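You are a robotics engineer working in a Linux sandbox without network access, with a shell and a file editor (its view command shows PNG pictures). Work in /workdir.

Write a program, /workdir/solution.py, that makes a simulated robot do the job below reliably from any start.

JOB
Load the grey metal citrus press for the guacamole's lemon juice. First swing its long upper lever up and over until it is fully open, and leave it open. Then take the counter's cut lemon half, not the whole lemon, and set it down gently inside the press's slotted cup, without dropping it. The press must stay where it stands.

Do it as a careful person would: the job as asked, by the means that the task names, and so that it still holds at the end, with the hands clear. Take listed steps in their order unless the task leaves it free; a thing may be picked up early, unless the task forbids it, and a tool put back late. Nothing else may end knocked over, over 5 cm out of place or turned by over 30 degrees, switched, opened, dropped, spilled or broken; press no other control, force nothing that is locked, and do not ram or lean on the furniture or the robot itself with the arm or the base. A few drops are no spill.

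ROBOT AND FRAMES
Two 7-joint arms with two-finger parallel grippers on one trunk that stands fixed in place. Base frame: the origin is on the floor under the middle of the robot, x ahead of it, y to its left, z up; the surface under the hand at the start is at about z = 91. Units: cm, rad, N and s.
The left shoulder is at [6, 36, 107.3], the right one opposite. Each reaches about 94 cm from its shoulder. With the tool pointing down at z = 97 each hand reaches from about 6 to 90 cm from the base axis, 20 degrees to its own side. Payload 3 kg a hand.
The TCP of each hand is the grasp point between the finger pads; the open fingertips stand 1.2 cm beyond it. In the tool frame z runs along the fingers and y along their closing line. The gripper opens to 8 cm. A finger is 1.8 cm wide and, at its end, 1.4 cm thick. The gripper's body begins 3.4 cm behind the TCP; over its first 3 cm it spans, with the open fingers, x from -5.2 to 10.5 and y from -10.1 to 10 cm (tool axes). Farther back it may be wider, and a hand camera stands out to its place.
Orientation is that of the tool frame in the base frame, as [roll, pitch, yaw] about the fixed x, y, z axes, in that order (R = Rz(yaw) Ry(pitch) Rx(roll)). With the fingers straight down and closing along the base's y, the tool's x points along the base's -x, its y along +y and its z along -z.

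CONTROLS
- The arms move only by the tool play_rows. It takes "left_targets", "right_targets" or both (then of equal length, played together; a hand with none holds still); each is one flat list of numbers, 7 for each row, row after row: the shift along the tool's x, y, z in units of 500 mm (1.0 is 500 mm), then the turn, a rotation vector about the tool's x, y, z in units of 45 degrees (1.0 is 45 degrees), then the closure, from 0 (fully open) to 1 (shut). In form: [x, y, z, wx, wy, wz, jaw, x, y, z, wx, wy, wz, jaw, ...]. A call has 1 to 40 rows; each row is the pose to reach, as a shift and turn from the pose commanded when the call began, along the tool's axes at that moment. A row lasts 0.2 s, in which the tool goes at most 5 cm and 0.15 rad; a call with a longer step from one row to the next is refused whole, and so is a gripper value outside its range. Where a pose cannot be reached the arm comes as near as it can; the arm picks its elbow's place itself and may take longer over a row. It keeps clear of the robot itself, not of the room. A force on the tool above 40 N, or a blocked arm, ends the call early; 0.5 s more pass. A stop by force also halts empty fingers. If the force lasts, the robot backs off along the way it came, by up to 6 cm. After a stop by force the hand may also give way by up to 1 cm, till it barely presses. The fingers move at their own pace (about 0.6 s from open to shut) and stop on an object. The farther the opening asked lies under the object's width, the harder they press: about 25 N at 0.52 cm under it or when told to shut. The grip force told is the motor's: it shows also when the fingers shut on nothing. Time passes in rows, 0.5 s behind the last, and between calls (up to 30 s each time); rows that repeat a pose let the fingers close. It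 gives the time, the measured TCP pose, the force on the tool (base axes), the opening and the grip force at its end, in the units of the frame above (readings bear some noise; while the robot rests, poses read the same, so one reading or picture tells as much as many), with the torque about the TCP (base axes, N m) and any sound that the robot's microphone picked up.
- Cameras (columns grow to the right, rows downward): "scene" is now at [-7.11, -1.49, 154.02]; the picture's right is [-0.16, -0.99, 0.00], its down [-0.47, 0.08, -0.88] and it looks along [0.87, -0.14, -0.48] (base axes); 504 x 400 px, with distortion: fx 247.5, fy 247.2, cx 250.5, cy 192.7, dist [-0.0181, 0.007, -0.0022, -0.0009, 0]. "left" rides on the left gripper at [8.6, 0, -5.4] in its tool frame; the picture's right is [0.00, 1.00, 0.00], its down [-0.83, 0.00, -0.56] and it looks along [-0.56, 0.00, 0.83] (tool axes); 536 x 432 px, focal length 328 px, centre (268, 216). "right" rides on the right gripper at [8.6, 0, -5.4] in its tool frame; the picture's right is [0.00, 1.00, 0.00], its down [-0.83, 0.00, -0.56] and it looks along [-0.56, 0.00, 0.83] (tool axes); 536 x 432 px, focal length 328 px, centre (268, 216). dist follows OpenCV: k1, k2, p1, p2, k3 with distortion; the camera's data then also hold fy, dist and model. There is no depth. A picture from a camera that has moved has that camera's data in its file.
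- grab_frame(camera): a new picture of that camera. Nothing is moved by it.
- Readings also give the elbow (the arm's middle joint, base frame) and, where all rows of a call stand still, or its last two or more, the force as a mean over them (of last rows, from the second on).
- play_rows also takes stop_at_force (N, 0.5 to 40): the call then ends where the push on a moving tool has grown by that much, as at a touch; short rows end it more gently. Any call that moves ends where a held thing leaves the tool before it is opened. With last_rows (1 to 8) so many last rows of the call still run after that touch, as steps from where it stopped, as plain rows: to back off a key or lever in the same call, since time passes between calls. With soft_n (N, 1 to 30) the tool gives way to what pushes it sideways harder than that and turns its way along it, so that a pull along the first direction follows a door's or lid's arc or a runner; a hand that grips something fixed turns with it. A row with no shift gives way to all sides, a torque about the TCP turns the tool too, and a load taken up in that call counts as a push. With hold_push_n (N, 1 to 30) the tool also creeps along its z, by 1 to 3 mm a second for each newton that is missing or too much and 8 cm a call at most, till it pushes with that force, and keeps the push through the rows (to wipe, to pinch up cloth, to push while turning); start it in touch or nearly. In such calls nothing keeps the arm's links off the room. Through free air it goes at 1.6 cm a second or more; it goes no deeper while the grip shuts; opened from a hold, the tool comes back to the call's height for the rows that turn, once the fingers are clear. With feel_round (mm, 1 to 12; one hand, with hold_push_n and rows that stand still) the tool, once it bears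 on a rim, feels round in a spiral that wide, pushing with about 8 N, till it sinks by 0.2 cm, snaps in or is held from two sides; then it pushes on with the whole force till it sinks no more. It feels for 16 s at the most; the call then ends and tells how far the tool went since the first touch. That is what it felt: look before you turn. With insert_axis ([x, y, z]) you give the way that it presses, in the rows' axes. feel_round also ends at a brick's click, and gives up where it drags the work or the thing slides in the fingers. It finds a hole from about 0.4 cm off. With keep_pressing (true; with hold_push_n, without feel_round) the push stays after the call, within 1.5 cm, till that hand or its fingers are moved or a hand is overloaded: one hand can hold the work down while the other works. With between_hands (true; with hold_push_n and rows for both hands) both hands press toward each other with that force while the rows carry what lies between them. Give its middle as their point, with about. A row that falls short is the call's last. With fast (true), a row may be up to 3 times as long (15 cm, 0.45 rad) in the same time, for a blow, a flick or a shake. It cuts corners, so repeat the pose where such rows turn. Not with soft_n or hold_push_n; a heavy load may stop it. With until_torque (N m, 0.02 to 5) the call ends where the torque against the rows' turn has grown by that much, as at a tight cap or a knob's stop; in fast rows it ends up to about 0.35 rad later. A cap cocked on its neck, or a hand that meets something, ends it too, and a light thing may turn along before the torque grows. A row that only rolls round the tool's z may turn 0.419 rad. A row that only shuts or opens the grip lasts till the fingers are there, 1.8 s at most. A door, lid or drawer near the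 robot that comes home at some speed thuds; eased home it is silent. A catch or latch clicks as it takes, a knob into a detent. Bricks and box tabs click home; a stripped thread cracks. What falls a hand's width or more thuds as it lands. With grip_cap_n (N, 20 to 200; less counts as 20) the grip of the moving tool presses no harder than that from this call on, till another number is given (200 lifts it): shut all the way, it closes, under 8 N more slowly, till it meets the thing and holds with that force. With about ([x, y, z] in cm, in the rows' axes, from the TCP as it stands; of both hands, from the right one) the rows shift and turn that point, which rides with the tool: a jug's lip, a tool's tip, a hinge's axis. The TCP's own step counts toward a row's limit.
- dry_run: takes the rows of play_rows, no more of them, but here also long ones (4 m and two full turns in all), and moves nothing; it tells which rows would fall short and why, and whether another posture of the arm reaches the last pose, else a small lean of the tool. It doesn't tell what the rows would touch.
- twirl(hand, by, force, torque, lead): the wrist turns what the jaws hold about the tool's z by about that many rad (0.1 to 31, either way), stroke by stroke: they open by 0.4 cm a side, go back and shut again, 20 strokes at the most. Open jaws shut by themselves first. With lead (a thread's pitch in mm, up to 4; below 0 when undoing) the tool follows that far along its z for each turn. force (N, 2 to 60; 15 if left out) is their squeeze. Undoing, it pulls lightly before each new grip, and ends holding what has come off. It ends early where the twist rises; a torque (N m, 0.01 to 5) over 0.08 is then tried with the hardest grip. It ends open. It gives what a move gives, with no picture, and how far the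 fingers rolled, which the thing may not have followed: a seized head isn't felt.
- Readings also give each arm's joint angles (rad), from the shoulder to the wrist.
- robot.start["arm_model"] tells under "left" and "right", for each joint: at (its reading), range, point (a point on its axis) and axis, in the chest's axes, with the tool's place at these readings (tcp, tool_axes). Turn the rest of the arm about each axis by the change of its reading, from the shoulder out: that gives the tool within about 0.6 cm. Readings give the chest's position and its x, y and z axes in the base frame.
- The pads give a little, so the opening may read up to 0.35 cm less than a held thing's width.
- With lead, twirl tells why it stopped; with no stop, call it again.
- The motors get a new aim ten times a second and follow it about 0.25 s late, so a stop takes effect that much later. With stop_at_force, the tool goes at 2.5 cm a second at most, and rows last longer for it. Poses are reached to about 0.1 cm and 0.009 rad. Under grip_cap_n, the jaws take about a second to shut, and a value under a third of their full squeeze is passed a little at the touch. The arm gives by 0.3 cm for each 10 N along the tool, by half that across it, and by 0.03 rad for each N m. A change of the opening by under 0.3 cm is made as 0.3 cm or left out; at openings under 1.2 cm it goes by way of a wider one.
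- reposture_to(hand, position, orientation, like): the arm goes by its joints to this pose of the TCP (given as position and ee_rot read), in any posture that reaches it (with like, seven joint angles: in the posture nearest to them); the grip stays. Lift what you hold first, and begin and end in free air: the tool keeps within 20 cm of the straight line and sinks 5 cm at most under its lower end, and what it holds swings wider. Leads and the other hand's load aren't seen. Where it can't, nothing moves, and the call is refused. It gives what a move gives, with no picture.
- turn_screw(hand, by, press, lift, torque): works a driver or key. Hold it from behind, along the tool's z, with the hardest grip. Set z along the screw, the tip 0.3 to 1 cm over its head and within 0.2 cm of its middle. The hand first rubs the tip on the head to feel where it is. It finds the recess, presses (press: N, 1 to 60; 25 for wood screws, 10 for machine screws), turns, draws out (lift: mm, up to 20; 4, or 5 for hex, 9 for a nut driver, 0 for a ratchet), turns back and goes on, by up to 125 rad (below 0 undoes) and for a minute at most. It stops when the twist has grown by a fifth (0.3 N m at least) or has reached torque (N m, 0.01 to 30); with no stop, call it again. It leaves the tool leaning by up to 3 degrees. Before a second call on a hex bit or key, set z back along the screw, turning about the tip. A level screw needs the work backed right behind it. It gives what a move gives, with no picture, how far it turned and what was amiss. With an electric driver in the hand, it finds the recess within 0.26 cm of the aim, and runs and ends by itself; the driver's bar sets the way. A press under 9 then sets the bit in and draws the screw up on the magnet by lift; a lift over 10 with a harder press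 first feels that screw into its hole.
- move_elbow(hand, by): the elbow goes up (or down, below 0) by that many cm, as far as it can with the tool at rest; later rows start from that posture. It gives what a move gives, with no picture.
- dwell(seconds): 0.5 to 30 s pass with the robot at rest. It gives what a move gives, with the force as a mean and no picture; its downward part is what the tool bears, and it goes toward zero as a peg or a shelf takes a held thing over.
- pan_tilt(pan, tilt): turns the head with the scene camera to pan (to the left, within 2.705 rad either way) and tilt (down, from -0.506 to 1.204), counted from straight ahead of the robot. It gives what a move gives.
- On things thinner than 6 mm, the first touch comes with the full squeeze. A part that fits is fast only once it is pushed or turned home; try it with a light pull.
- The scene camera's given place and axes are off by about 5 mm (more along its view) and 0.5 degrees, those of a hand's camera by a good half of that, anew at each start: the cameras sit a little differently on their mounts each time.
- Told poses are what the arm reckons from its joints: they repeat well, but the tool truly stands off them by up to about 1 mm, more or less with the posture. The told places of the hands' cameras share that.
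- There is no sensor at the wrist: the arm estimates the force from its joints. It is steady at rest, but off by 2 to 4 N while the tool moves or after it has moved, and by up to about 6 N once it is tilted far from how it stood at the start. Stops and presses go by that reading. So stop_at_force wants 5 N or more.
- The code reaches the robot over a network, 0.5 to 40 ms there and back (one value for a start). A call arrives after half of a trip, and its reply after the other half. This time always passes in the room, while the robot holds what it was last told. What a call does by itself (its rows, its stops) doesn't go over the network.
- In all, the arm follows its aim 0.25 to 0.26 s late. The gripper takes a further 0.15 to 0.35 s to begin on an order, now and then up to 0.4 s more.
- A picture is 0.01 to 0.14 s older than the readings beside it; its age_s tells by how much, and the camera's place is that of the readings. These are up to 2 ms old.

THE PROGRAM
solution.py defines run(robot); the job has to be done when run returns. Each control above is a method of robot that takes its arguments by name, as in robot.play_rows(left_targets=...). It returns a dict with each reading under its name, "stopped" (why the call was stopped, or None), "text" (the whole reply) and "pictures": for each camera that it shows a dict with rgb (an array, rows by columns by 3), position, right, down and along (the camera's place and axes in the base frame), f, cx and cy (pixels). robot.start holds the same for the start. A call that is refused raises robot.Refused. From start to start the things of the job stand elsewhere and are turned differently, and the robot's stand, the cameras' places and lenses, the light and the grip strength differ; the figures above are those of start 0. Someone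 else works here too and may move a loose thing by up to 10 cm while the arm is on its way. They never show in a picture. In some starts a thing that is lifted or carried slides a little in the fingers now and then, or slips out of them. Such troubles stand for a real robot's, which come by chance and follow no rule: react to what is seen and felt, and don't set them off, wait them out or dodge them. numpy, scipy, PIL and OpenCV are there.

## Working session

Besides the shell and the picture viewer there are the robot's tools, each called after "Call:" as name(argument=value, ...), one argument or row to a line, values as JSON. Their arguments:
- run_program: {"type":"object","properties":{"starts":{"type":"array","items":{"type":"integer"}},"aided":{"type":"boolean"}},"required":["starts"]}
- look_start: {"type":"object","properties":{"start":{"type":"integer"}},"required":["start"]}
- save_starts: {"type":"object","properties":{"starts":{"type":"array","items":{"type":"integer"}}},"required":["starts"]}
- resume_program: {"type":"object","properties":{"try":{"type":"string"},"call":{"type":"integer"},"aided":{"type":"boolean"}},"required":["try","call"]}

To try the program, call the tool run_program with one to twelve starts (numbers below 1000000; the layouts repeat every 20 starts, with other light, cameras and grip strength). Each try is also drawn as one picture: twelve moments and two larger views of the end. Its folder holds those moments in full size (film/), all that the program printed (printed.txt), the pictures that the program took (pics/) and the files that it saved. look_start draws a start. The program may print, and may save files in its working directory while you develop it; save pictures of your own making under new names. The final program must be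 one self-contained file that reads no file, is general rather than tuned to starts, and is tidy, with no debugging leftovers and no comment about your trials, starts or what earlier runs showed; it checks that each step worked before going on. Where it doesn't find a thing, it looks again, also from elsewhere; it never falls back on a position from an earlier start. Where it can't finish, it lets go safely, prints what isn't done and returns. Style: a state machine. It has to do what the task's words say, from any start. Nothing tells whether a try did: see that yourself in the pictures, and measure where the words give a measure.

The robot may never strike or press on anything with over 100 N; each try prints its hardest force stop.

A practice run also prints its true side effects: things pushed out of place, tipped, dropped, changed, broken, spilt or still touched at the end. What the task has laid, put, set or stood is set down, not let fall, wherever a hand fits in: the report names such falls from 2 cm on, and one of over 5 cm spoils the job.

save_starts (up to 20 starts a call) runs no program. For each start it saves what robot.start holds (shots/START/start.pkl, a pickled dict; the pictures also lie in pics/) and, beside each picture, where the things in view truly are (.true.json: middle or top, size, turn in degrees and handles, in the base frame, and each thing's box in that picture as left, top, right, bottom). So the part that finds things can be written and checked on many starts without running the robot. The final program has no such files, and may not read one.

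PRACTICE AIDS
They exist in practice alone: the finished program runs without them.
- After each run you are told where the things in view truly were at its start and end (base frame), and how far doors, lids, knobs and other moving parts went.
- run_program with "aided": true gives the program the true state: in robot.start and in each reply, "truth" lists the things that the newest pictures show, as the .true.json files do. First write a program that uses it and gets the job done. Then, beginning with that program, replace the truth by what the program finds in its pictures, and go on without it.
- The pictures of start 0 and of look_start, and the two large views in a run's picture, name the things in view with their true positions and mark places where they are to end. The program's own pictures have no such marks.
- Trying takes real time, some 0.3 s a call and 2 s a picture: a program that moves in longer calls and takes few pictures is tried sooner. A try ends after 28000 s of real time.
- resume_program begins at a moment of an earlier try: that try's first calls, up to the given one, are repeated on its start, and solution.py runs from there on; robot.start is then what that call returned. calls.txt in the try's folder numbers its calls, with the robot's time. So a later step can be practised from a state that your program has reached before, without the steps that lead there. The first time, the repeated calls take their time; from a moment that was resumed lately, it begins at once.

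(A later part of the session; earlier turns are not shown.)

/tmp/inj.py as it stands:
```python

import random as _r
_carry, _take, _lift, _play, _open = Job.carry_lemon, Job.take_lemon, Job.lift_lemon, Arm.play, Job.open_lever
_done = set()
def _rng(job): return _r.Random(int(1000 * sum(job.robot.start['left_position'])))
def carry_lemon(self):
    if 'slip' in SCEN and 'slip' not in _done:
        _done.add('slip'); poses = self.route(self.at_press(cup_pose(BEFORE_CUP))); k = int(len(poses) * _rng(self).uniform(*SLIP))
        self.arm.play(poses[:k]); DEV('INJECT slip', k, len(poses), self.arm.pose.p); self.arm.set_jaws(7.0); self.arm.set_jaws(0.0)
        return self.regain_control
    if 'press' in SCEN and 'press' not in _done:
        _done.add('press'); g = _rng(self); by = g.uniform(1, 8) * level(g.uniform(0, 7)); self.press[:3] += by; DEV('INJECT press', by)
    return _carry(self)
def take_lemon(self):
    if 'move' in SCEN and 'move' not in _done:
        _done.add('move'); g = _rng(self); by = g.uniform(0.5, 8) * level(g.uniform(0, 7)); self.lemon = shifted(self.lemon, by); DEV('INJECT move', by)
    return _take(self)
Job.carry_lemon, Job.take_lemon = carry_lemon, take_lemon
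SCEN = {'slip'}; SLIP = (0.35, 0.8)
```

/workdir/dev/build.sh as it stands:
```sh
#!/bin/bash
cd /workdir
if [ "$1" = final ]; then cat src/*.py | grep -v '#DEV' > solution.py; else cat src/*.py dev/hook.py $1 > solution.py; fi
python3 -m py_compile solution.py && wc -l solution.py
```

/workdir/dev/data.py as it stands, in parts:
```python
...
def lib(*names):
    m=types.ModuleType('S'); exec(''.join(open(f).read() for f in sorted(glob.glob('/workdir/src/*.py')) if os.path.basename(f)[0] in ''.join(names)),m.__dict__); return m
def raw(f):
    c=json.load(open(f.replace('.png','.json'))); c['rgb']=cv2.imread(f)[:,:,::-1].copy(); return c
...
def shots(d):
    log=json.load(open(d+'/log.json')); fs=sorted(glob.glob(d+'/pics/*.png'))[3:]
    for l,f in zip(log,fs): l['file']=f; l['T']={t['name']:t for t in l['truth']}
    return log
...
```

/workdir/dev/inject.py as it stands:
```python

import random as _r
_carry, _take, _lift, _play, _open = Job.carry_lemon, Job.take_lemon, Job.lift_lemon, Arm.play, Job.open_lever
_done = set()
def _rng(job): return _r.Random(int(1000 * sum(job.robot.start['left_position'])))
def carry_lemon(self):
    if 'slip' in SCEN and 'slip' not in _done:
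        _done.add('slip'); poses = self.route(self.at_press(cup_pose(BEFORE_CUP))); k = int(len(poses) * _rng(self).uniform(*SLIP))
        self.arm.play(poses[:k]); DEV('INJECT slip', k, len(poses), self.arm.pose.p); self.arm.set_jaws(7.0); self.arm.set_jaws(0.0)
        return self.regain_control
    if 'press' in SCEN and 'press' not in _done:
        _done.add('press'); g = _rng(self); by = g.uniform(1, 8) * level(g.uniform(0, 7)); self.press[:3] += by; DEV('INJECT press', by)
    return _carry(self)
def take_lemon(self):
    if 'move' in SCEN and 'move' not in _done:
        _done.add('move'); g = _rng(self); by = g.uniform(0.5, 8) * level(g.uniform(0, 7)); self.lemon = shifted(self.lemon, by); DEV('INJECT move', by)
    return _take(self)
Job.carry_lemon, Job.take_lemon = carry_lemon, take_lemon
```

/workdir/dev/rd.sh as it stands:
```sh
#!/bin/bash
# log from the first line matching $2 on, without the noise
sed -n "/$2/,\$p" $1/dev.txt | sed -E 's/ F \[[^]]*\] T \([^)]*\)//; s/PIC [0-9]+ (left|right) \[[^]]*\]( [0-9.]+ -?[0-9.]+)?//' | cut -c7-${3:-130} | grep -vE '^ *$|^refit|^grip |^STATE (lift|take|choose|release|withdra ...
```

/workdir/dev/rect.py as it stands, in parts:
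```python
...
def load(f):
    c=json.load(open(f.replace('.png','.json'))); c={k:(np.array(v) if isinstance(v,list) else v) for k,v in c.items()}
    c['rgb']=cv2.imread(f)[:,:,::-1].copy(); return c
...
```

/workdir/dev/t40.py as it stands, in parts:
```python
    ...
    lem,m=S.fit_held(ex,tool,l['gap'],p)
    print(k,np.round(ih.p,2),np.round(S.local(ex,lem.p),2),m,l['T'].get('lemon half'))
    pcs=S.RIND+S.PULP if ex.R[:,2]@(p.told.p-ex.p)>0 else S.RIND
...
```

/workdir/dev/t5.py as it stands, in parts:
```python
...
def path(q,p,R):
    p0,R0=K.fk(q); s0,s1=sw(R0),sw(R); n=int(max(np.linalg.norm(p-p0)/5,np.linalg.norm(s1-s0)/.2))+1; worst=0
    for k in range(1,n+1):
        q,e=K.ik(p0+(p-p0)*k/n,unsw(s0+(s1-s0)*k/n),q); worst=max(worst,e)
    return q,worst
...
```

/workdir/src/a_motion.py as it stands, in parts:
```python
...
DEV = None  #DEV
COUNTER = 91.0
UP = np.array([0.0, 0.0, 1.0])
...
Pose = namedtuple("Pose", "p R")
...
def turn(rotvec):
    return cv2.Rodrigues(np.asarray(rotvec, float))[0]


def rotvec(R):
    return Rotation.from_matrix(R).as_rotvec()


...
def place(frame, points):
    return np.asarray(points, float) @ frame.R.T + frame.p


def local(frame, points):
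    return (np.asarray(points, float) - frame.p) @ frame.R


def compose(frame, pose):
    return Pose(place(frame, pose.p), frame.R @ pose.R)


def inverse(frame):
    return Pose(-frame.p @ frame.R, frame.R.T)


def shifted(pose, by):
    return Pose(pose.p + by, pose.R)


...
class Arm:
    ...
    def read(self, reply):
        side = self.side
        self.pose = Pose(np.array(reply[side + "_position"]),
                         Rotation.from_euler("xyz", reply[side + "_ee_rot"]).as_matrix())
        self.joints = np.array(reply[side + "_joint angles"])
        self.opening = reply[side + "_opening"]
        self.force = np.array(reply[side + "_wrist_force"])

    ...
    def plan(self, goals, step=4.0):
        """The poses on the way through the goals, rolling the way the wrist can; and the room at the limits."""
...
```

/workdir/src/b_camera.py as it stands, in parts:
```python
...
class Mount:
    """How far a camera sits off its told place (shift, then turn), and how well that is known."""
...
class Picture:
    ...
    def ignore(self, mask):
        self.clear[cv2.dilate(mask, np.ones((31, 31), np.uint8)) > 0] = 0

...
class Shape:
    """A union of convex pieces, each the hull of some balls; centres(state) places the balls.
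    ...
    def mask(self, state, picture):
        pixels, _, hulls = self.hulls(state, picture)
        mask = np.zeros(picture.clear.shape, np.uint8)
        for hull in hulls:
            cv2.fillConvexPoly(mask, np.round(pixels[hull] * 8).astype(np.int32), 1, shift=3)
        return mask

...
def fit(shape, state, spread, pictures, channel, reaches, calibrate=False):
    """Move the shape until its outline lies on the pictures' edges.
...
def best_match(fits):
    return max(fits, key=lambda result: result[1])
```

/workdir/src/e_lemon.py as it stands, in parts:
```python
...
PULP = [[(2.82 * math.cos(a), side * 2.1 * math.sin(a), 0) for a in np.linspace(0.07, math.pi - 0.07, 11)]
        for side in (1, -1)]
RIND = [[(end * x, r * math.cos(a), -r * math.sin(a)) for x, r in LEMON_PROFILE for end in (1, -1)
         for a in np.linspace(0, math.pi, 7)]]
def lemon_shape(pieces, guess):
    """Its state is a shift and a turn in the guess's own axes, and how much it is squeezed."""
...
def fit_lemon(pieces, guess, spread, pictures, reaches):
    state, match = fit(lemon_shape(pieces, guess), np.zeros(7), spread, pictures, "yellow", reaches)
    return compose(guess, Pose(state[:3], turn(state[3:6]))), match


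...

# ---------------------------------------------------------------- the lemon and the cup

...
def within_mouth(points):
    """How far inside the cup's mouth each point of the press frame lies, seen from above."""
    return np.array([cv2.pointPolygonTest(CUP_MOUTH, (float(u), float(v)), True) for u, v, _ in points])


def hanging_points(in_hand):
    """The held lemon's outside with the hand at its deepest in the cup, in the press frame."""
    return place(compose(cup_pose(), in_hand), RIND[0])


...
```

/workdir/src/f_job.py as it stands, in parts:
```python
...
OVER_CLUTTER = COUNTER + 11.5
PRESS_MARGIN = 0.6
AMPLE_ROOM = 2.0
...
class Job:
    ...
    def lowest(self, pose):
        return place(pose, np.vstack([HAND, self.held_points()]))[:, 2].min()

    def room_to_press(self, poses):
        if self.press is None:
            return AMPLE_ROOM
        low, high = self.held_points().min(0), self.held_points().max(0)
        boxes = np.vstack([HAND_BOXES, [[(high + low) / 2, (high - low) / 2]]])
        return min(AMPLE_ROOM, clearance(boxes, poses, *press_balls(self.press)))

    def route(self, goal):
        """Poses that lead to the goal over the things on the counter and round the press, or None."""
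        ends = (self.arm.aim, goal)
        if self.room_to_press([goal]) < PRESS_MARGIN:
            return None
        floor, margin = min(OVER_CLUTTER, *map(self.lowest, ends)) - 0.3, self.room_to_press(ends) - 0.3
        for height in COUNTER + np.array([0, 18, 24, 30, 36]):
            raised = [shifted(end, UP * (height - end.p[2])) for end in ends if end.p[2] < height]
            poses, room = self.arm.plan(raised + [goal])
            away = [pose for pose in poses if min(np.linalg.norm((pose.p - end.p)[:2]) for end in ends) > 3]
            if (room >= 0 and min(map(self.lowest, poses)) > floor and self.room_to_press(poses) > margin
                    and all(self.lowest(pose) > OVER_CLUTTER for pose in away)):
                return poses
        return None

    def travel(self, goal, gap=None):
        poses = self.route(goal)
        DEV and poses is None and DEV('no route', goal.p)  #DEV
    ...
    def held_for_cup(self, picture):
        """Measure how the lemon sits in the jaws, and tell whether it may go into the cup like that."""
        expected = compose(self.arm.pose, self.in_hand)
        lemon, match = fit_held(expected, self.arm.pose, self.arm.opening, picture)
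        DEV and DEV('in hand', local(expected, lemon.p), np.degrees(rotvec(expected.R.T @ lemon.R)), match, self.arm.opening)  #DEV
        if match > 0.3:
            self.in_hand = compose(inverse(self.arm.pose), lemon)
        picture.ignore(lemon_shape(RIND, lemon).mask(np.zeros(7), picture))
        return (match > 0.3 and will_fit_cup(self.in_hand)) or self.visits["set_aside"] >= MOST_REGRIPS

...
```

View /tmp/a.png

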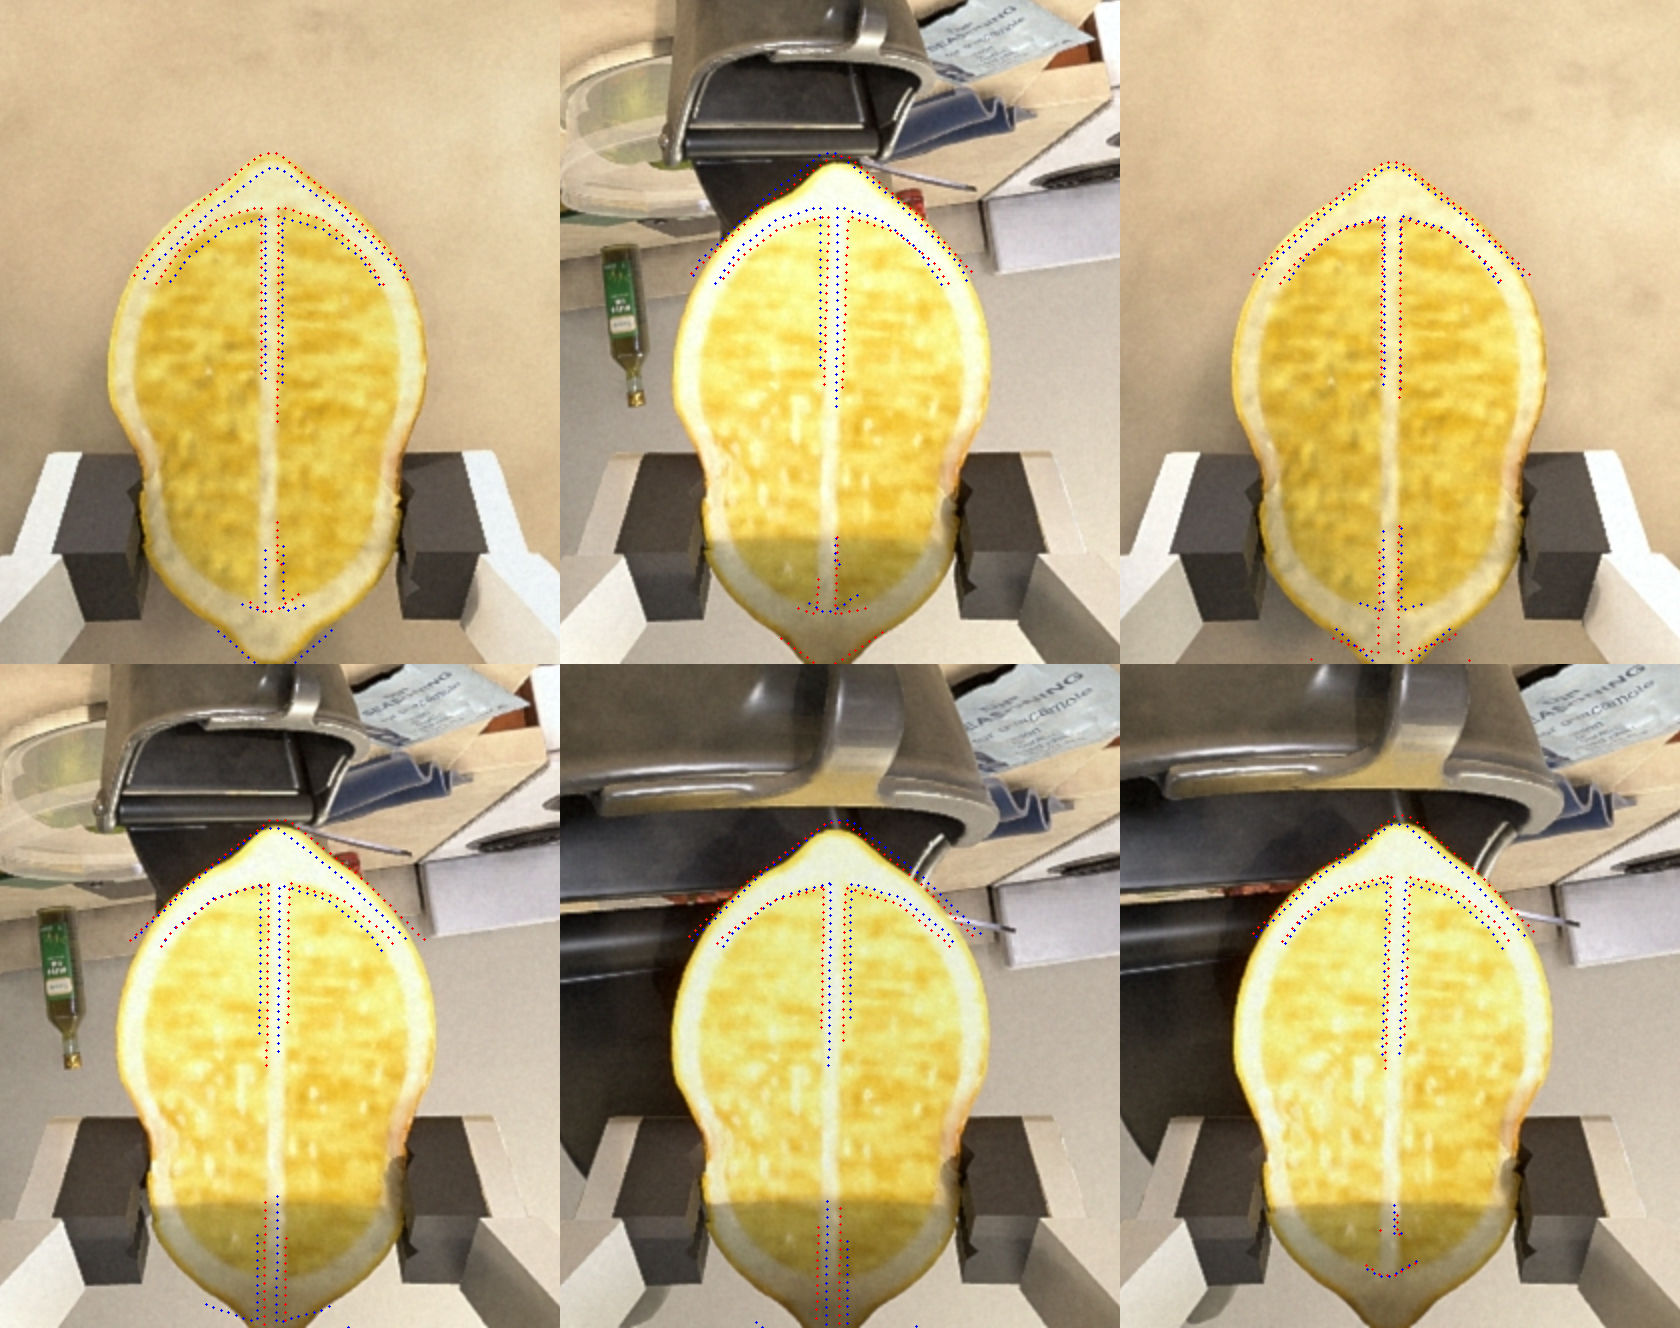

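```bash
cd /workdir/dev; cat > t41.py <<'E'
from data import *
S=lib('abcde')
out=[]
for d in sorted(glob.glob('../runs/01[1-7]_*')):
    if not os.path.exists(d+'/log.json'): continue
    try: L=shots(d)
    except Exception as e: print(d,e); continue
    first=None
    for l in L:
        if l.get('in_hand') and l['cam']=='left':
            first=first or l['in_hand']
            if 'lemon half' in l['T']:
                out.append(dict(file=l['file'],mount=l['mount'],gap=l['gap'],p=l['p'],R=l['R'],first=first,c=l['T']['lemon half']['centre'],T=l['T']['lemon half']))
        else: first=None
print(len(out)); pickle.dump(out,open('held.pkl','wb'))
for o in out:
    tool=S.Pose(np.array(o['p']),np.array(o['R'])); ih=S.Pose(*map(np.array,o['first'])); ex=S.compose(tool,ih)
    print(o['file'][8:].replace('/pics',''),round(o['gap'],2),np.round(ih.p,1),np.round(S.local(ex,o['c'])+[0,0,.9],2),int(ih.R[0,2]>0))
E
python3 t41.py | awk 'NR%2==1' | head -80
```

```text
137
011_start0/051_left.png 3.78 [ 1.4 -0.   1.4] [-0.11 -0.02 -0.23] 1
011_start0/056_left.png 3.78 [ 1.4 -0.   1.4] [-0.07 -0.01 -0.29] 1
012_start1/052_left.png 3.5 [ 1.4 -0.   1.4] [ 0.06  0.04 -0.46] 1
012_start1/057_left.png 3.5 [ 1.4 -0.   1.4] [-0.03  0.01 -0.43] 1
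012_start10/051_left.png 3.72 [1.4 0.  1.4] [ 0.06 -0.07 -0.09] 1
012_start10/056_left.png 3.72 [1.4 0.  1.4] [ 0.04 -0.09 -0.04] 1
012_start11/052_left.png 3.63 [ 1.4 -0.   1.4] [-0.1  -0.06 -0.43] 1
012_start11/057_left.png 3.63 [ 1.4 -0.   1.4] [-0.08 -0.11 -0.36] 1
012_start12/055_left.png 3.82 [1.4 0.  1.4] [-0.05 -0.04  0.05] 1
012_start12/060_left.png 3.82 [1.4 0.  1.4] [-0.   -0.07  0.04] 1
012_start13/051_left.png 3.5 [1.4 0.  1.4] [ 0.16  0.03 -0.39] 1
012_start13/056_left.png 3.5 [1.4 0.  1.4] [ 0.23 -0.01 -0.46] 1
012_start14/052_left.png 3.49 [1.4 0.  1.4] [ 0.04 -0.1  -0.38] 1
012_start14/057_left.png 3.49 [1.4 0.  1.4] [ 0.08 -0.13 -0.39] 1
012_start2/051_left.png 3.7 [1.4 0.  1.4] [ 0.03 -0.02 -0.28] 1
012_start2/056_left.png 3.65 [1.4 0.  1.4] [ 0.06 -0.01 -0.26] 1
012_start3/054_left.png 3.64 [ 1.4 -0.   1.4] [-0.06  0.   -0.23] 1
012_start3/059_left.png 3.64 [ 1.4 -0.   1.4] [ 0.02 -0.05 -0.29] 1
012_start5/051_left.png 3.81 [1.4 0.  1.4] [ 0.14 -0.02 -0.09] 1
012_start5/056_left.png 3.81 [1.4 0.  1.4] [ 0.09 -0.01 -0.15] 1
012_start6/051_left.png 3.72 [1.4 0.  1.4] [ 0.04 -0.02 -0.22] 1
012_start6/056_left.png 3.72 [1.4 0.  1.4] [-0.01 -0.01 -0.27] 1
012_start7/051_left.png 3.64 [1.4 0.  1.4] [-0.07  0.01 -0.49] 1
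012_start7/056_left.png 3.64 [1.4 0.  1.4] [-0.06  0.03 -0.5 ] 1
012_start8/053_left.png 3.81 [1.4 0.  1.4] [ 0.11 -0.01 -0.02] 1
012_start8/058_left.png 3.81 [1.4 0.  1.4] [ 0.05  0.02 -0.05] 1
013_start1043/053_left.png 3.74 [1.4 0.  1.4] [ 0.18  0.16 -0.54] 1
013_start1043/058_left.png 3.74 [1.4 0.  1.4] [ 0.15  0.2  -0.62] 1
013_start15/055_left.png 3.61 [1.4 0.  1.4] [ 0.21  0.05 -0.14] 1
013_start15/060_left.png 3.61 [1.4 0.  1.4] [ 0.22  0.15 -0.18] 1
013_start16/051_left.png 3.72 [1.4 0.  1.4] [ 0.17  0.   -0.2 ] 1
013_start16/056_left.png 3.72 [1.4 0.  1.4] [ 0.1  -0.02 -0.14] 1
013_start17/053_left.png 3.8 [ 1.4 -0.   1.4] [ 0.09 -0.05 -0.29] 1
013_start17/058_left.png 3.8 [ 1.4 -0.   1.4] [ 0.1 -0.  -0.3] 1
013_start19/052_left.png 3.77 [1.4 0.  1.4] [ 0.04 -0.01 -0.05] 1
013_start19/057_left.png 3.77 [1.4 0.  1.4] [ 0.03  0.   -0.03] 1
013_start20471/052_left.png 3.39 [1.4 0.  1.4] [ 0.18 -0.01 -0.56] 1
013_start20471/057_left.png 3.39 [1.4 0.  1.4] [ 0.21 -0.07 -0.5 ] 1
013_start24/053_left.png 3.57 [ 1.4 -0.   1.4] [-0.08 -0.05 -0.26] 1
013_start24/058_left.png 3.57 [ 1.4 -0.   1.4] [-0.07 -0.02 -0.2 ] 1
013_start29/055_left.png 3.79 [1.4 0.  1.4] [ 0.09  0.03 -0.07] 1
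013_start29/060_left.png 3.79 [1.4 0.  1.4] [ 0.07 -0.03 -0.13] 1
013_start533300/054_left.png 3.68 [1.4 0.  1.4] [ 0.07 -0.08 -0.16] 1
013_start533300/059_left.png 3.69 [1.4 0.  1.4] [ 0.01 -0.01 -0.21] 1
015_start138/089_left.png 3.78 [1.4 0.  1.4] [-0.15  0.05  0.68] 1
015_start3/050_left.png 3.78 [1.4 0.  1.4] [-0.02  0.02 -0.16] 1
015_start3/057_left.png 3.71 [1.4 0.  1.4] [-0.09 -0.02 -0.23] 1
016_start0/106_left.png 3.62 [0.2 0.  2.6] [-0.02 -0.04 -0.01] 0
016_start0/113_left.png 3.62 [0.2 0.  2.6] [-0.12 -0.07  0.12] 0
016_start13/077_left.png 3.74 [1.4 0.  1.4] [ 0.08 -0.01 -0.27] 1
016_start13/084_left.png 3.67 [1.4 0.  1.4] [ 0.06 -0.03 -0.34] 1
016_start138/140_left.png 3.81 [ 1.4 -0.   1.4] [ 0.   -0.   -0.13] 1
016_start138/146_left.png 3.78 [ 1.4 -0.   1.4] [ 0.01 -0.05 -0.04] 1
016_start6/081_left.png 2.88 [ 1.4 -0.   1.4] [-0.11  0.08 -0.93] 1
016_start6/112_left.png 3.66 [0.2 0.  2.6] [-0.14 -0.04 -0.1 ] 0
016_start7/050_left.png 3.71 [ 1.4 -0.   1.4] [-0.16  0.02 -0.25] 1
016_start7/082_left.png 3.74 [1.4 0.  1.4] [ 0.06 -0.03 -0.32] 1
016_start9/053_left.png 3.76 [1.4 0.  1.4] [ 0.02  0.01 -0.15] 1
017_start12/058_left.png 3.73 [ 1.4 -0.   1.4] [-0.15  0.04 -0.15] 1
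017_start138/088_left.png 3.86 [1.4 0.  1.4] [ 0.06  0.02 -0.04] 1
017_start138/095_left.png 3.83 [1.4 0.  1.4] [ 0.03 -0.02 -0.03] 1
017_start15/085_left.png 3.72 [1.4 0.  1.4] [ 0.12  0.01 -0.11] 1
017_start15/092_left.png 3.65 [1.4 0.  1.4] [ 0.14  0.   -0.16] 1
017_start15/126_left.png 3.67 [1.4 0.  1.4] [ 0.22  0.04 -0.04] 1
017_start15/156_left.png 3.7 [1.4 0.  1.4] [ 0.16  0.03 -0.05] 1
017_start3/051_left.png 3.78 [1.4 0.  1.4] [-0.09 -0.   -0.17] 1
017_start3/059_left.png 3.71 [1.4 0.  1.4] [-0.09 -0.02 -0.26] 1
017_start9/057_left.png 3.7 [1.4 0.  1.4] [ 0.03  0.02 -0.15] 1
```

```bash
cd /workdir/dev; cat > t42.py <<'E'
from data import *
S=lib('abcde')
D=pickle.load(open('held.pkl','rb'))
D=[o for o in D if o['first'][1][0][2]>0][::2]
def variant(rad,off,spread,depths,zc=0.8,xc=0.6):
    def fit_held(expected, tool, opening, picture):
        pads = S.place(tool, [(xc, side * (opening / 2 + off), zc) for side in (1, -1)])
        picture.ignore(S.Shape(lambda _: pads, [rad,rad], [[0], [1]]).mask(None, picture))
        normal = expected.R[:, 2]
        pieces = S.RIND + S.PULP if normal @ (picture.told.p - expected.p) > 0 else S.RIND
        fits = []
        for depth, doubt in depths:
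            st,match=S.fit(S.lemon_shape(pieces,S.shifted(expected, depth * normal)),np.zeros(7),spread,[picture],'yellow',(36, 20, 12, 8, 5, 4))
            lemon=S.compose(S.shifted(expected, depth * normal),S.Pose(st[:3],S.turn(st[3:6])))
            fits.append((lemon, match - doubt,st[6]))
        return S.best_match(fits)
    return fit_held
three=((0,0),(-.8,.03),(.8,.03)); one=((0,0),)
sp=[0.6, 0.2, 0.5, 0.1, 0.15, 0.15, 0.02]
V={'now':variant(2.5,1,sp,three),
   'now1':variant(2.5,1,sp,one),
   'r1.5':variant(1.5,.5,sp,three,0.3,0.2),
   'r1.5-1':variant(1.5,.5,sp,one,0.3,0.2),
   'r1-1':variant(1.0,.3,sp,one,0.3,0.2),
   }
def test(f,pert):
    E=[]
    for o in D:
        mt=S.Mount(); mt.error=np.array(o['mount']); p=S.Picture(raw(o['file']),mt,o['gap'])
        tool=S.Pose(np.array(o['p']),np.array(o['R'])); ex=S.compose(tool,S.Pose(*map(np.array,o['first'])))
        g=S.compose(ex,S.Pose(np.array(pert[:3],float),S.turn([0,pert[3],0])))
        lem,m,*r=f(g,tool,o['gap'],p)
        E.append([*(S.local(ex,S.place(lem,[0,0,-.9]))-S.local(ex,o['c'])),math.degrees(S.rotvec(ex.R.T@lem.R)[1]),m,*r])
    return np.array(E)
if __name__=='__main__':
  for k,f in V.items():
    E=test(f,(0,0,0,0)); print(k,'mean',E.mean(0).round(2),'sd',E.std(0).round(2),'max',np.abs(E[:,:3]).max(0).round(2),'minm',E[:,4].min().round(2),flush=True)
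E
time python3 t42.py
```

```text
now mean [-0.03  0.01  0.35 -3.16  0.75 -0.01] sd [0.15 0.08 0.27 6.89 0.07 0.  ] max [0.88 0.23 1.66] minm 0.35
now1 mean [-0.05  0.01  0.3  -2.35  0.75 -0.01] sd [0.13 0.08 0.25 6.33 0.08 0.  ] max [0.7  0.23 0.88] minm 0.28
r1.5 mean [ 0.    0.01  0.13 -0.44  0.69  0.02] sd [0.13 0.08 0.27 4.73 0.07 0.01] max [0.47 0.22 0.88] minm 0.32
r1.5-1 mean [-0.02  0.01  0.21  0.16  0.69  0.02] sd [0.09 0.08 0.15 3.44 0.07 0.01] max [0.36 0.22 0.62] minm 0.32
r1-1 mean [-0.02  0.01  0.2   0.69  0.64  0.02] sd [0.09 0.09 0.15 2.95 0.06 0.01] max [0.35 0.22 0.56] minm 0.29
real	0m28.920s
user	0m27.823s
sys	0m0.979s
```

```bash
cd /workdir/dev; cat > t43.py <<'E'
from t42 import *
import t42
t42.D[:]=t42.D[::2]
V={'r1.2-1':variant(1.2,.4,sp,one,0.3,0.2),
   'r1.2-3':variant(1.2,.4,sp,((0,0),(-.9,.1),(.9,.1)),0.3,0.2),
   'r1.2-1w':variant(1.2,.4,[0.8,.2,.8,.1,.2,.15,.02],one,0.3,0.2),}
for k in sys.argv[1:]:
  f=V[k]
  for pert in [(0,0,0,0),(1,0,0,0),(-1,0,0,0),(0,0,1,0),(0,0,-1,0),(0,0,0,.35),(0,0,0,-.35),(-1.5,0,1,0)]:
    E=test(f,pert); print(k,pert,'mean',E.mean(0).round(2),'sd',E.std(0).round(2),'max',np.abs(E[:,:3]).max(0).round(2),flush=True)
E
(python3 t43.py r1.2-1 r1.2-1w > /tmp/o1 & python3 t43.py r1.2-3 > /tmp/o2; wait; cat /tmp/o1 /tmp/o2)
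```

```text
r1.2-1 (0, 0, 0, 0) mean [-0.01  0.02  0.2   1.39  0.67  0.02] sd [0.09 0.07 0.16 3.21 0.08 0.01] max [0.35 0.19 0.58]
r1.2-1 (1, 0, 0, 0) mean [ 0.36  0.03 -0.1   2.29  0.56  0.01] sd [0.51 0.08 0.38 4.69 0.15 0.01] max [1.43 0.22 0.69]
r1.2-1 (-1, 0, 0, 0) mean [-0.19  0.02  0.15 -0.13  0.62  0.02] sd [0.32 0.07 0.28 2.13 0.13 0.01] max [1.15 0.18 1.  ]
r1.2-1 (0, 0, 1, 0) mean [-0.07  0.02  0.98 -0.92  0.58  0.  ] sd [0.29 0.08 0.2  3.59 0.08 0.01] max [0.89 0.19 1.6 ]
r1.2-1 (0, 0, -1, 0) mean [ 0.18  0.04 -0.7  -0.64  0.64 -0.  ] sd [0.29 0.08 0.19 4.6  0.08 0.01] max [0.48 0.23 1.51]
r1.2-1 (0, 0, 0, 0.35) mean [-0.09  0.03  0.15  9.24  0.65  0.02] sd [0.19 0.07 0.24 6.09 0.09 0.01] max [0.6  0.19 0.91]
r1.2-1 (0, 0, 0, -0.35) mean [  0.18   0.04  -0.11 -13.14   0.67   0.02] sd [0.18 0.08 0.23 4.78 0.08 0.01] max [0.45 0.24 0.57]
r1.2-1 (-1.5, 0, 1, 0) mean [-0.49  0.02  0.94 -0.53  0.52  0.  ] sd [0.26 0.07 0.34 6.88 0.09 0.01] max [0.98 0.17 1.86]
r1.2-1w (0, 0, 0, 0) mean [-0.01  0.02  0.21  1.8   0.67  0.02] sd [0.08 0.07 0.14 4.37 0.08 0.01] max [0.32 0.19 0.65]
r1.2-1w (1, 0, 0, 0) mean [ 0.34  0.04 -0.14  2.46  0.57  0.01] sd [0.49 0.08 0.43 5.96 0.14 0.01] max [1.4  0.23 1.01]
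r1.2-1w (-1, 0, 0, 0) mean [-0.18  0.03  0.14  0.59  0.63  0.02] sd [0.3  0.07 0.31 3.06 0.12 0.01] max [1.03 0.18 0.99]
r1.2-1w (0, 0, 1, 0) mean [-0.06  0.02  0.97 -0.76  0.58  0.  ] sd [0.28 0.08 0.17 5.22 0.08 0.01] max [0.65 0.19 1.32]
r1.2-1w (0, 0, -1, 0) mean [ 0.19  0.04 -0.67 -0.43  0.65 -0.  ] sd [0.29 0.08 0.2  6.78 0.08 0.01] max [0.47 0.23 1.51]
r1.2-1w (0, 0, 0, 0.35) mean [-0.09  0.03  0.13  7.85  0.66  0.02] sd [0.19 0.07 0.26 6.61 0.1  0.01] max [0.6  0.21 0.93]
r1.2-1w (0, 0, 0, -0.35) mean [ 1.800e-01  4.000e-02 -1.600e-01 -1.179e+01  6.700e-01  1.000e-02] sd [0.18 0.08 0.26 5.11 0.08 0.01] max [0.45 0.23 0.53]
r1.2-1w (-1.5, 0, 1, 0) mean [-0.51  0.03  0.89 -0.71  0.51  0.  ] sd [2.400e-01 7.000e-02 3.700e-01 1.025e+01 9.000e-02 1.000e-02] max [0.95 0.18 1.76]
r1.2-3 (0, 0, 0, 0) mean [-0.01  0.02  0.2   1.39  0.67  0.02] sd [0.09 0.07 0.16 3.21 0.08 0.01] max [0.35 0.19 0.58]
r1.2-3 (1, 0, 0, 0) mean [ 0.09  0.03 -0.05  2.15  0.62  0.01] sd [0.22 0.08 0.41 5.4  0.09 0.01] max [0.54 0.22 0.93]
r1.2-3 (-1, 0, 0, 0) mean [-0.11  0.02  0.16  0.12  0.64  0.01] sd [0.21 0.07 0.37 3.31 0.11 0.01] max [0.78 0.18 1.1 ]
r1.2-3 (0, 0, 1, 0) mean [-0.06  0.02  0.7  -0.68  0.59  0.01] sd [0.25 0.08 0.43 3.46 0.08 0.01] max [0.89 0.19 1.6 ]
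r1.2-3 (0, 0, -1, 0) mean [ 0.19  0.04 -0.7  -0.19  0.65 -0.01] sd [0.28 0.07 0.13 5.25 0.08 0.01] max [0.48 0.23 1.16]
r1.2-3 (0, 0, 0, 0.35) mean [-0.09  0.03  0.15  9.24  0.65  0.02] sd [0.19 0.07 0.24 6.09 0.09 0.01] max [0.6  0.19 0.91]
r1.2-3 (0, 0, 0, -0.35) mean [  0.18   0.04  -0.11 -13.14   0.67   0.02] sd [0.18 0.08 0.23 4.78 0.08 0.01] max [0.45 0.24 0.57]
r1.2-3 (-1.5, 0, 1, 0) mean [-0.23  0.02  0.57 -1.68  0.56  0.02] sd [0.31 0.07 0.48 2.43 0.08 0.01] max [0.98 0.17 1.86]
```

```bash
cd /workdir/dev; cat > t44.py <<'E'
from t42 import *
D=[o for o in pickle.load(open('held.pkl','rb'))]
f=variant(1.2,.4,sp,one,0.3,0.2)
acc=int(sys.argv[1]); last=None; R=[]
for o in D:
    mt=S.Mount(); mt.error=np.array(o['mount']); p=S.Picture(raw(o['file']),mt,o['gap'])
    tool=S.Pose(np.array(o['p']),np.array(o['R']))
    if o['first']!=last or not acc: ih=S.Pose(*map(np.array,o['first']))
    last=o['first']
    lem,m,_=f(S.compose(tool,ih),tool,o['gap'],p); ih=S.compose(S.inverse(tool),lem)
    pts=S.hanging_points(ih); ins=pts[pts[:,2]<S.RIM_HEIGHT]
    R.append((S.within_mouth(ins).min(),pts[:,2].min(),m,o['file'][8:]))
R.sort(); 
for r in R[:10]: print(np.round(r[:3],2),r[3])
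A=np.array([r[:3] for r in R]); print(np.percentile(A,[0,2,10,50,90,100],axis=0).round(2))
ih=S.Pose(*map(np.array,D[0]['first'])); pts=S.hanging_points(ih); print('nominal',S.within_mouth(pts[pts[:,2]<S.RIM_HEIGHT]).min(),pts[:,2].min())
E
(python3 t44.py 0 > /tmp/o1 & python3 t44.py 1 > /tmp/o2; wait; cat /tmp/o1 /tmp/o2)
```

```text
[-0.41  3.74  0.16] 013_start16/pics/056_left.png
[-0.36  3.89  0.61] 017_start15/pics/156_left.png
[-0.33  3.78  0.19] 013_start19/pics/057_left.png
[-0.33  3.69  0.74] 015_start138/pics/089_left.png
[-0.33  3.83  0.17] 012_start6/pics/056_left.png
[-0.32  3.67  0.69] 015_start138/pics/092_left.png
[-0.3   3.78  0.21] 012_start8/pics/058_left.png
[-0.29  3.84  0.22] 013_start533300/pics/059_left.png
[-0.28  3.69  0.16] 013_start15/pics/060_left.png
[-0.27  3.81  0.18] 012_start1/pics/057_left.png
[[-0.41  3.65  0.09]
 [-0.33  3.69  0.14]
 [-0.21  3.81  0.19]
 [-0.04  3.95  0.67]
 [ 0.08  4.07  0.72]
 [ 0.47  4.43  0.88]]
nominal -0.0809057452651412 3.978889774017268
[-0.77  4.    0.74] 015_start138/pics/092_left.png
[-0.63  3.91  0.79] 015_start138/pics/089_left.png
[-0.42  3.78  0.19] 012_start5/pics/056_left.png
[-0.41  3.75  0.19] 013_start19/pics/057_left.png
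[-0.36  3.74  0.16] 013_start16/pics/056_left.png
[-0.31  3.83  0.17] 012_start6/pics/056_left.png
[-0.3   3.88  0.63] 017_start15/pics/126_left.png
[-0.3   4.02  0.54] 016_start13/pics/084_left.png
[-0.25  3.81  0.22] 013_start17/pics/058_left.png
[-0.25  3.87  0.68] 017_start15/pics/085_left.png
[[-0.77  3.7   0.1 ]
 [-0.41  3.74  0.16]
 [-0.22  3.82  0.2 ]
 [-0.03  3.95  0.66]
 [ 0.13  4.05  0.72]
 [ 0.5   4.44  0.88]]
nominal -0.0809057452651412 3.978889774017268
```

```bash
cd /workdir; sed -n '50,54p' runs/017_start15/calls.txt | cut -c1-300; cat runs/017_start15/pics/052_left.json; ls shots | head -30; cat dev/t32.py | head -40
```

```text
50 101.9 s grab_frame
51 104.7 s play_rows
52 104.7 s grab_frame
53 106.9 s play_rows
54 106.9 s grab_frame
{"position": [70.1, -7.81, 106.44], "right": [-0.871, -0.4913, 0.0007], "down": [-0.4844, 0.8585, -0.1683], "along": [0.0821, -0.147, -0.9858], "f": 328.1, "cx": 268.0, "cy": 216.0, "age_s": 0.117}0
1
10
11
12
13
14
15
16
17
18
19
2
3
4
5
6
7
8
9
from data import *
import time
S=lib('abcdef')
class R: start=pickle.load(open('shots/0/start.pkl','rb'))
J=S.Job(R); J.press=np.array([80,-6.2,91,1.08,S.LEVER_TRAVEL]); t=time.time(); print(len(S.press_balls(J.press)[0]),time.time()-t)
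S.AMPLE_ROOM=9
L=S.Pose(np.array([77.24,1.71,93.48]),S.turn(math.radians(-108.9)*S.UP)); p=S.grip_pose(L,S.Grip(60,46,0,8)); t=time.time(); print('brushed',J.room_to_press([S.shifted(p,h*S.UP) for h in (12,9,6,3,0)]),time.time()-t)
print('cup',[round(J.room_to_press([J.at_press(S.cup_pose(o))]),2) for o in [S.BEFORE_CUP]+S.CUP_WAY])
J.press[4]=0; print('fork',[round(J.room_to_press([J.at_press(S.fork_pose(a,back=8,drop=.6))]),2) for a in (0,)])
for a in (30,60,90,120,135,140):
    J.press[4]=math.radians(a); print(a,round(J.room_to_press([J.at_press(S.fork_pose(a,back=8,drop=.6))]),2),end='; ')
```

```bash
cd /workdir; python3 - <<'E'
import re
f='src/e_lemon.py'; s=open(f).read()
a=s.index('def fit_held'); b=s.index('# ---------------------------------------------------------------- the lemon and the cup')
s=s[:a]+'''def fit_held(expected, tool, opening, picture):
    """The lemon in the jaws and how well it matches, leaving out the part that the pads dent."""
    pads = place(tool, [(0.2, side * (opening / 2 + 0.4), 0.3) for side in (1, -1)])
    picture.ignore(Shape(lambda _: pads, [1.2, 1.2], [[0], [1]]).mask(None, picture))
    pieces = RIND + PULP if expected.R[:, 2] @ (picture.told.p - expected.p) > 0 else RIND
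    fits = []
    for slide, doubt in ((0, 0), (-1, 0.1), (1, 0.1)):
        lemon, match = fit_lemon(pieces, shifted(expected, slide * expected.R[:, 0]),
                                 [0.6, 0.2, 0.5, 0.1, 0.15, 0.15, 0.02], [picture], (36, 20, 12, 8, 5, 4))
        fits.append((lemon, match - doubt))
    return best_match(fits)


'''+s[b:]
open(f,'w').write(s)
f='src/f_job.py'; s=open(f).read()
s=s.replace('''                return poses
        return None

    def travel''','''                return poses
            DEV and self.in_hand and DEV('route', height, room, min(map(self.lowest, poses)) - floor, self.room_to_press(poses), margin, min([9] + [self.lowest(pose) - OVER_CLUTTER for pose in away]), self.arm.joints)  #DEV
        return None

    def travel''')
open(f,'w').write(s)
E
cd dev; cat > t45.py <<'E'
from data import *
S=lib('abcde')
D=pickle.load(open('held.pkl','rb')); R=[]
for o in D[int(sys.argv[1])::2]:
    if np.hypot(o['p'][0]-80,o['p'][1]-o['c'][1])<9 and o['c'][2]<98 and o['p'][2]>100: continue
    for pert in (0,-1.2):
        mt=S.Mount(); mt.error=np.array(o['mount']); p=S.Picture(raw(o['file']),mt,o['gap'])
        tool=S.Pose(np.array(o['p']),np.array(o['R'])); ih=S.Pose(*map(np.array,o['first'])); ex=S.compose(tool,ih)
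        g=S.shifted(ex,pert*ex.R[:,0]*np.sign(ex.R[:,0]@tool.R[:,2]))
        lem,m=S.fit_held(g,tool,o['gap'],p)
        d=np.linalg.norm(S.place(lem,S.RIND[0])-S.place(ex,S.RIND[0]),axis=1).max()
        R.append((pert,d,m))
R=np.array(R)
for pert in (0,-1.2): print(pert,len(R)//2,np.percentile(R[R[:,0]==pert][:,1:],[0,5,50,80,90,95,100],axis=0).round(2).T)
E
(python3 t45.py 0 > /tmp/o1 & python3 t45.py 1 > /tmp/o2; wait; cat /tmp/o1 /tmp/o2)
```

```text
0 69 [[0.08 0.1  0.25 0.42 0.47 0.53 1.21]
 [0.55 0.59 0.68 0.71 0.73 0.75 0.86]]
-1.2 69 [[0.06 0.11 0.25 0.39 0.51 0.69 1.59]
 [0.47 0.52 0.67 0.71 0.73 0.75 0.95]]
0 68 [[0.12 0.14 0.44 0.72 0.79 0.88 1.18]
 [0.09 0.15 0.64 0.69 0.71 0.73 0.88]]
-1.2 68 [[0.08 0.15 0.43 0.64 0.74 1.01 3.83]
 [0.1  0.14 0.61 0.68 0.69 0.72 0.91]]
```

```bash
cd /workdir; python3 - <<'E'
f='src/f_job.py'; s=open(f).read()
s=s.replace('''        if match > 0.3:
            self.in_hand = compose''','''        slid = np.linalg.norm(place(lemon, RIND[0]) - place(expected, RIND[0]), axis=1).max() > 0.7
        if match > 0.3 and slid:
            self.in_hand = compose''')
s=s.replace('''"""Measure how the lemon sits in the jaws, and tell whether it may go into the cup like that."""''','''"""See whether the lemon has slid in the jaws, and tell whether it may go into the cup as it sits."""''')
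open(f,'w').write(s)
E
dev/build.sh
```

```text
1185 solution.py
```

Call:
run_program(
  starts=[15],
  aided=true,
)

```text
start 15: the program ran to its end; ended at 155 s after 80 calls; force stops 0; side effects: none; picture: runs/018_start15/film.png
truly, at the start (base frame, cm): citrus press lever middle [82.4, -1.5, 99.4], turned to 143.0 degrees (shut 143.0, open 0.0); lemon half middle [69.9, -7.7, 92.6]
truly, at the end (base frame, cm): citrus press lever middle [78.2, -9.5, 104.0], turned to -0.0 degrees (shut 143.0, open 0.0); lemon half middle [80.3, -4.1, 96.3]; citrus press cup top [81.4, -3.7, 93.6], turned -119.0 degrees; pepper mill head middle [30.0, -50.0, 105.3], turned to 0.0 degrees (shut 0.0, open 360.0); potato masher middle [58.0, 32.0, 94.0], turned 95.0 degrees; slotted strainer middle [82.3, -2.3, 96.2], turned -119.0 degrees; citrus press middle [84.3, 1.8, 96.0], turned -119.0 degrees; peeled avocado half middle [70.8, -19.7, 92.9]
truly, parts that move: citrus press lever turns from 143 (shut) to 0 (open) degrees: 143 at the start, -0 to 143 on the way, -0 at the end; pepper mill head turns from 0 (shut) to 360 (open) degrees: 0 at the start, 0 to 0 on the way, 0 at the end
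```

```bash
cd /workdir; dev/rd.sh runs/018_start15 'STATE find_lemon' 170
```

```text
STATE find_lemon; L [69.90 -7.70 92.60];sightings (([70.20 -7.80] 0.83 0.22)); L [69.90 -7.70 92.60];face down [69.84 -7.89 92.55] -49.65 0.66;face up [69.98 -7.76 93.50] -58.08 0.98 0.36 [-0.10 0.11 0.15] 0.65; L [69.90 -7.70 92.60];chosen (0 46 1.70 7.00) 8.33; L [69.90 -7.70 92.60];last look [-0.06 0.16 0.03] 0.98; L [69.80 -7.60 95.30] true-in-hand [0.05 -0.09 -0.23];in hand [0.11 0.02 0.09] [-0.44 1.34 0.38] 0.68 3.70;fit cup 3.98 -0.08;STATE carry_lemon;route 91.00 0.48 0.92 -0.58 1.40 -6.80 [-0.28 0.87 0.92 1.78 -0.72 0.17 -3.30];route 109.00 0.30 3.42 1.34 1.40 2.15 [-0.28 0.87 0.92 1.78 -0.72 0.17 -3.30];route 115.00 0.28 3.99 1.22 1.40 7.23 [-0.28 0.87 0.92 1.78 -0.72 0.17 -3.30];route 121.00 0.27 3.80 1.30 1.40 9 [-0.28 0.87 0.92 1.78 -0.72 0.17 -3.30];route 127.00 -1.00 4.11 1.18 1.40 9 [-0.28 0.87 0.92 1.78 -0.72 0.17 -3.30];no route [81.10 10.48 110.65];STATE regain_control;STATE set_aside;route 91.00 0.65 0.30 2.00 1.70 -4.00 [-0.40 0.78 1.12 1.76 -0.63 0.36 -3.33];spot [60.00 -8.00 91.00] 0 0.35 True;STATE inspect_press; L [59.80 -8.00 92.60];cup 0.00 0.00;STATE find_lemon; L [59.80 -8.00 92.60];sightings (([60.00 -8.10] 0.91 0.30)); L [59.80 -8.00 92.60];face down [59.79 -7.95 92.48] 6.11 0.67;face up [59.90 -8.03 93.49] 15.23 0.97 0.45 [-0.16 0.00 0.20] 0.65; L [59.80 -8.00 92.60];chosen (0 46 1.70 7.00) 0.00; L [59.80 -8.00 92.60];last look [-0.02 0.01 0.00] 0.98; L [59.70 -8.00 95.50] true-in-hand [-0.07 -0.01 -0.08];in hand [-0.05 -0.02 0.20] [-2.03 0.16 -0.34] 0.68 3.78;fit cup 3.98 -0.08;STATE carry_lemon;route 91.00 0.79 0.93 2.00 1.70 -7.29 [0.35 0.48 0.53 1.86 -1.30 0.92 -1.20]; L [81.30 9.60 108.60] true-in-hand [0.11 0.05 -0.05];in hand [0.31 -0.03 -0.33]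 [0.93 -3.37 -0.84] 0.59 3.78;fit cup 3.98 -0.08;stayed [-0.06 0.34 -0.00 0.01 -0.00] 0.66 0.49;STATE lower_lemon; L [82.50 -2.80 103.10] true-in-hand [0.08 0.08 -0.12] in press [4.06 -0.49 11.91];in hand [0.11 0.03 0.29] [3.41 -0.40 -0.79] 0.58 3.78;fit cup 3.98 -0.08;STATE inspect_press; L [80.30 -4.10 96.30] in press [1.87 0.82 5.11];cup 17.62 0.00;
```

```bash
cd /workdir; python3 - <<'E'
f='src/f_job.py'; s=open(f).read()
old=s[s.index('        floor, margin = min(OVER_CLUTTER'):s.index('    def travel')]
new='''        floor = min(OVER_CLUTTER, *map(self.lowest, ends)) - 0.3
        margin = min(PRESS_MARGIN, self.room_to_press(ends) - 0.3)
        for height in COUNTER + np.array([0, 18, 24, 30, 36]):
            raised = [shifted(end, UP * (height - end.p[2])) for end in ends if end.p[2] < height]
            poses, room = self.arm.plan(raised + [goal])
            away = [pose for pose in poses if min(np.linalg.norm((pose.p - end.p)[:2]) for end in ends) > 3]
            high_enough = min(map(self.lowest, poses)) > floor and all(self.lowest(p) > OVER_CLUTTER for p in away)
            wide_enough = self.room_to_press(poses) > margin and self.room_to_press(away) >= AMPLE_ROOM
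            if room >= 0 and high_enough and wide_enough:
                return poses
            DEV and self.in_hand and height > COUNTER and DEV('route', height, room, high_enough, self.room_to_press(poses), self.room_to_press(away))  #DEV
        return None

'''
s=s.replace(old,new); open(f,'w').write(s)
E
(cat dev/inject.py; echo; echo "SCEN = {'move', 'press'}; SLIP = (0.35, 0.8)") > /tmp/inj.py; dev/build.sh /tmp/inj.py
```

```text
1207 solution.py
```

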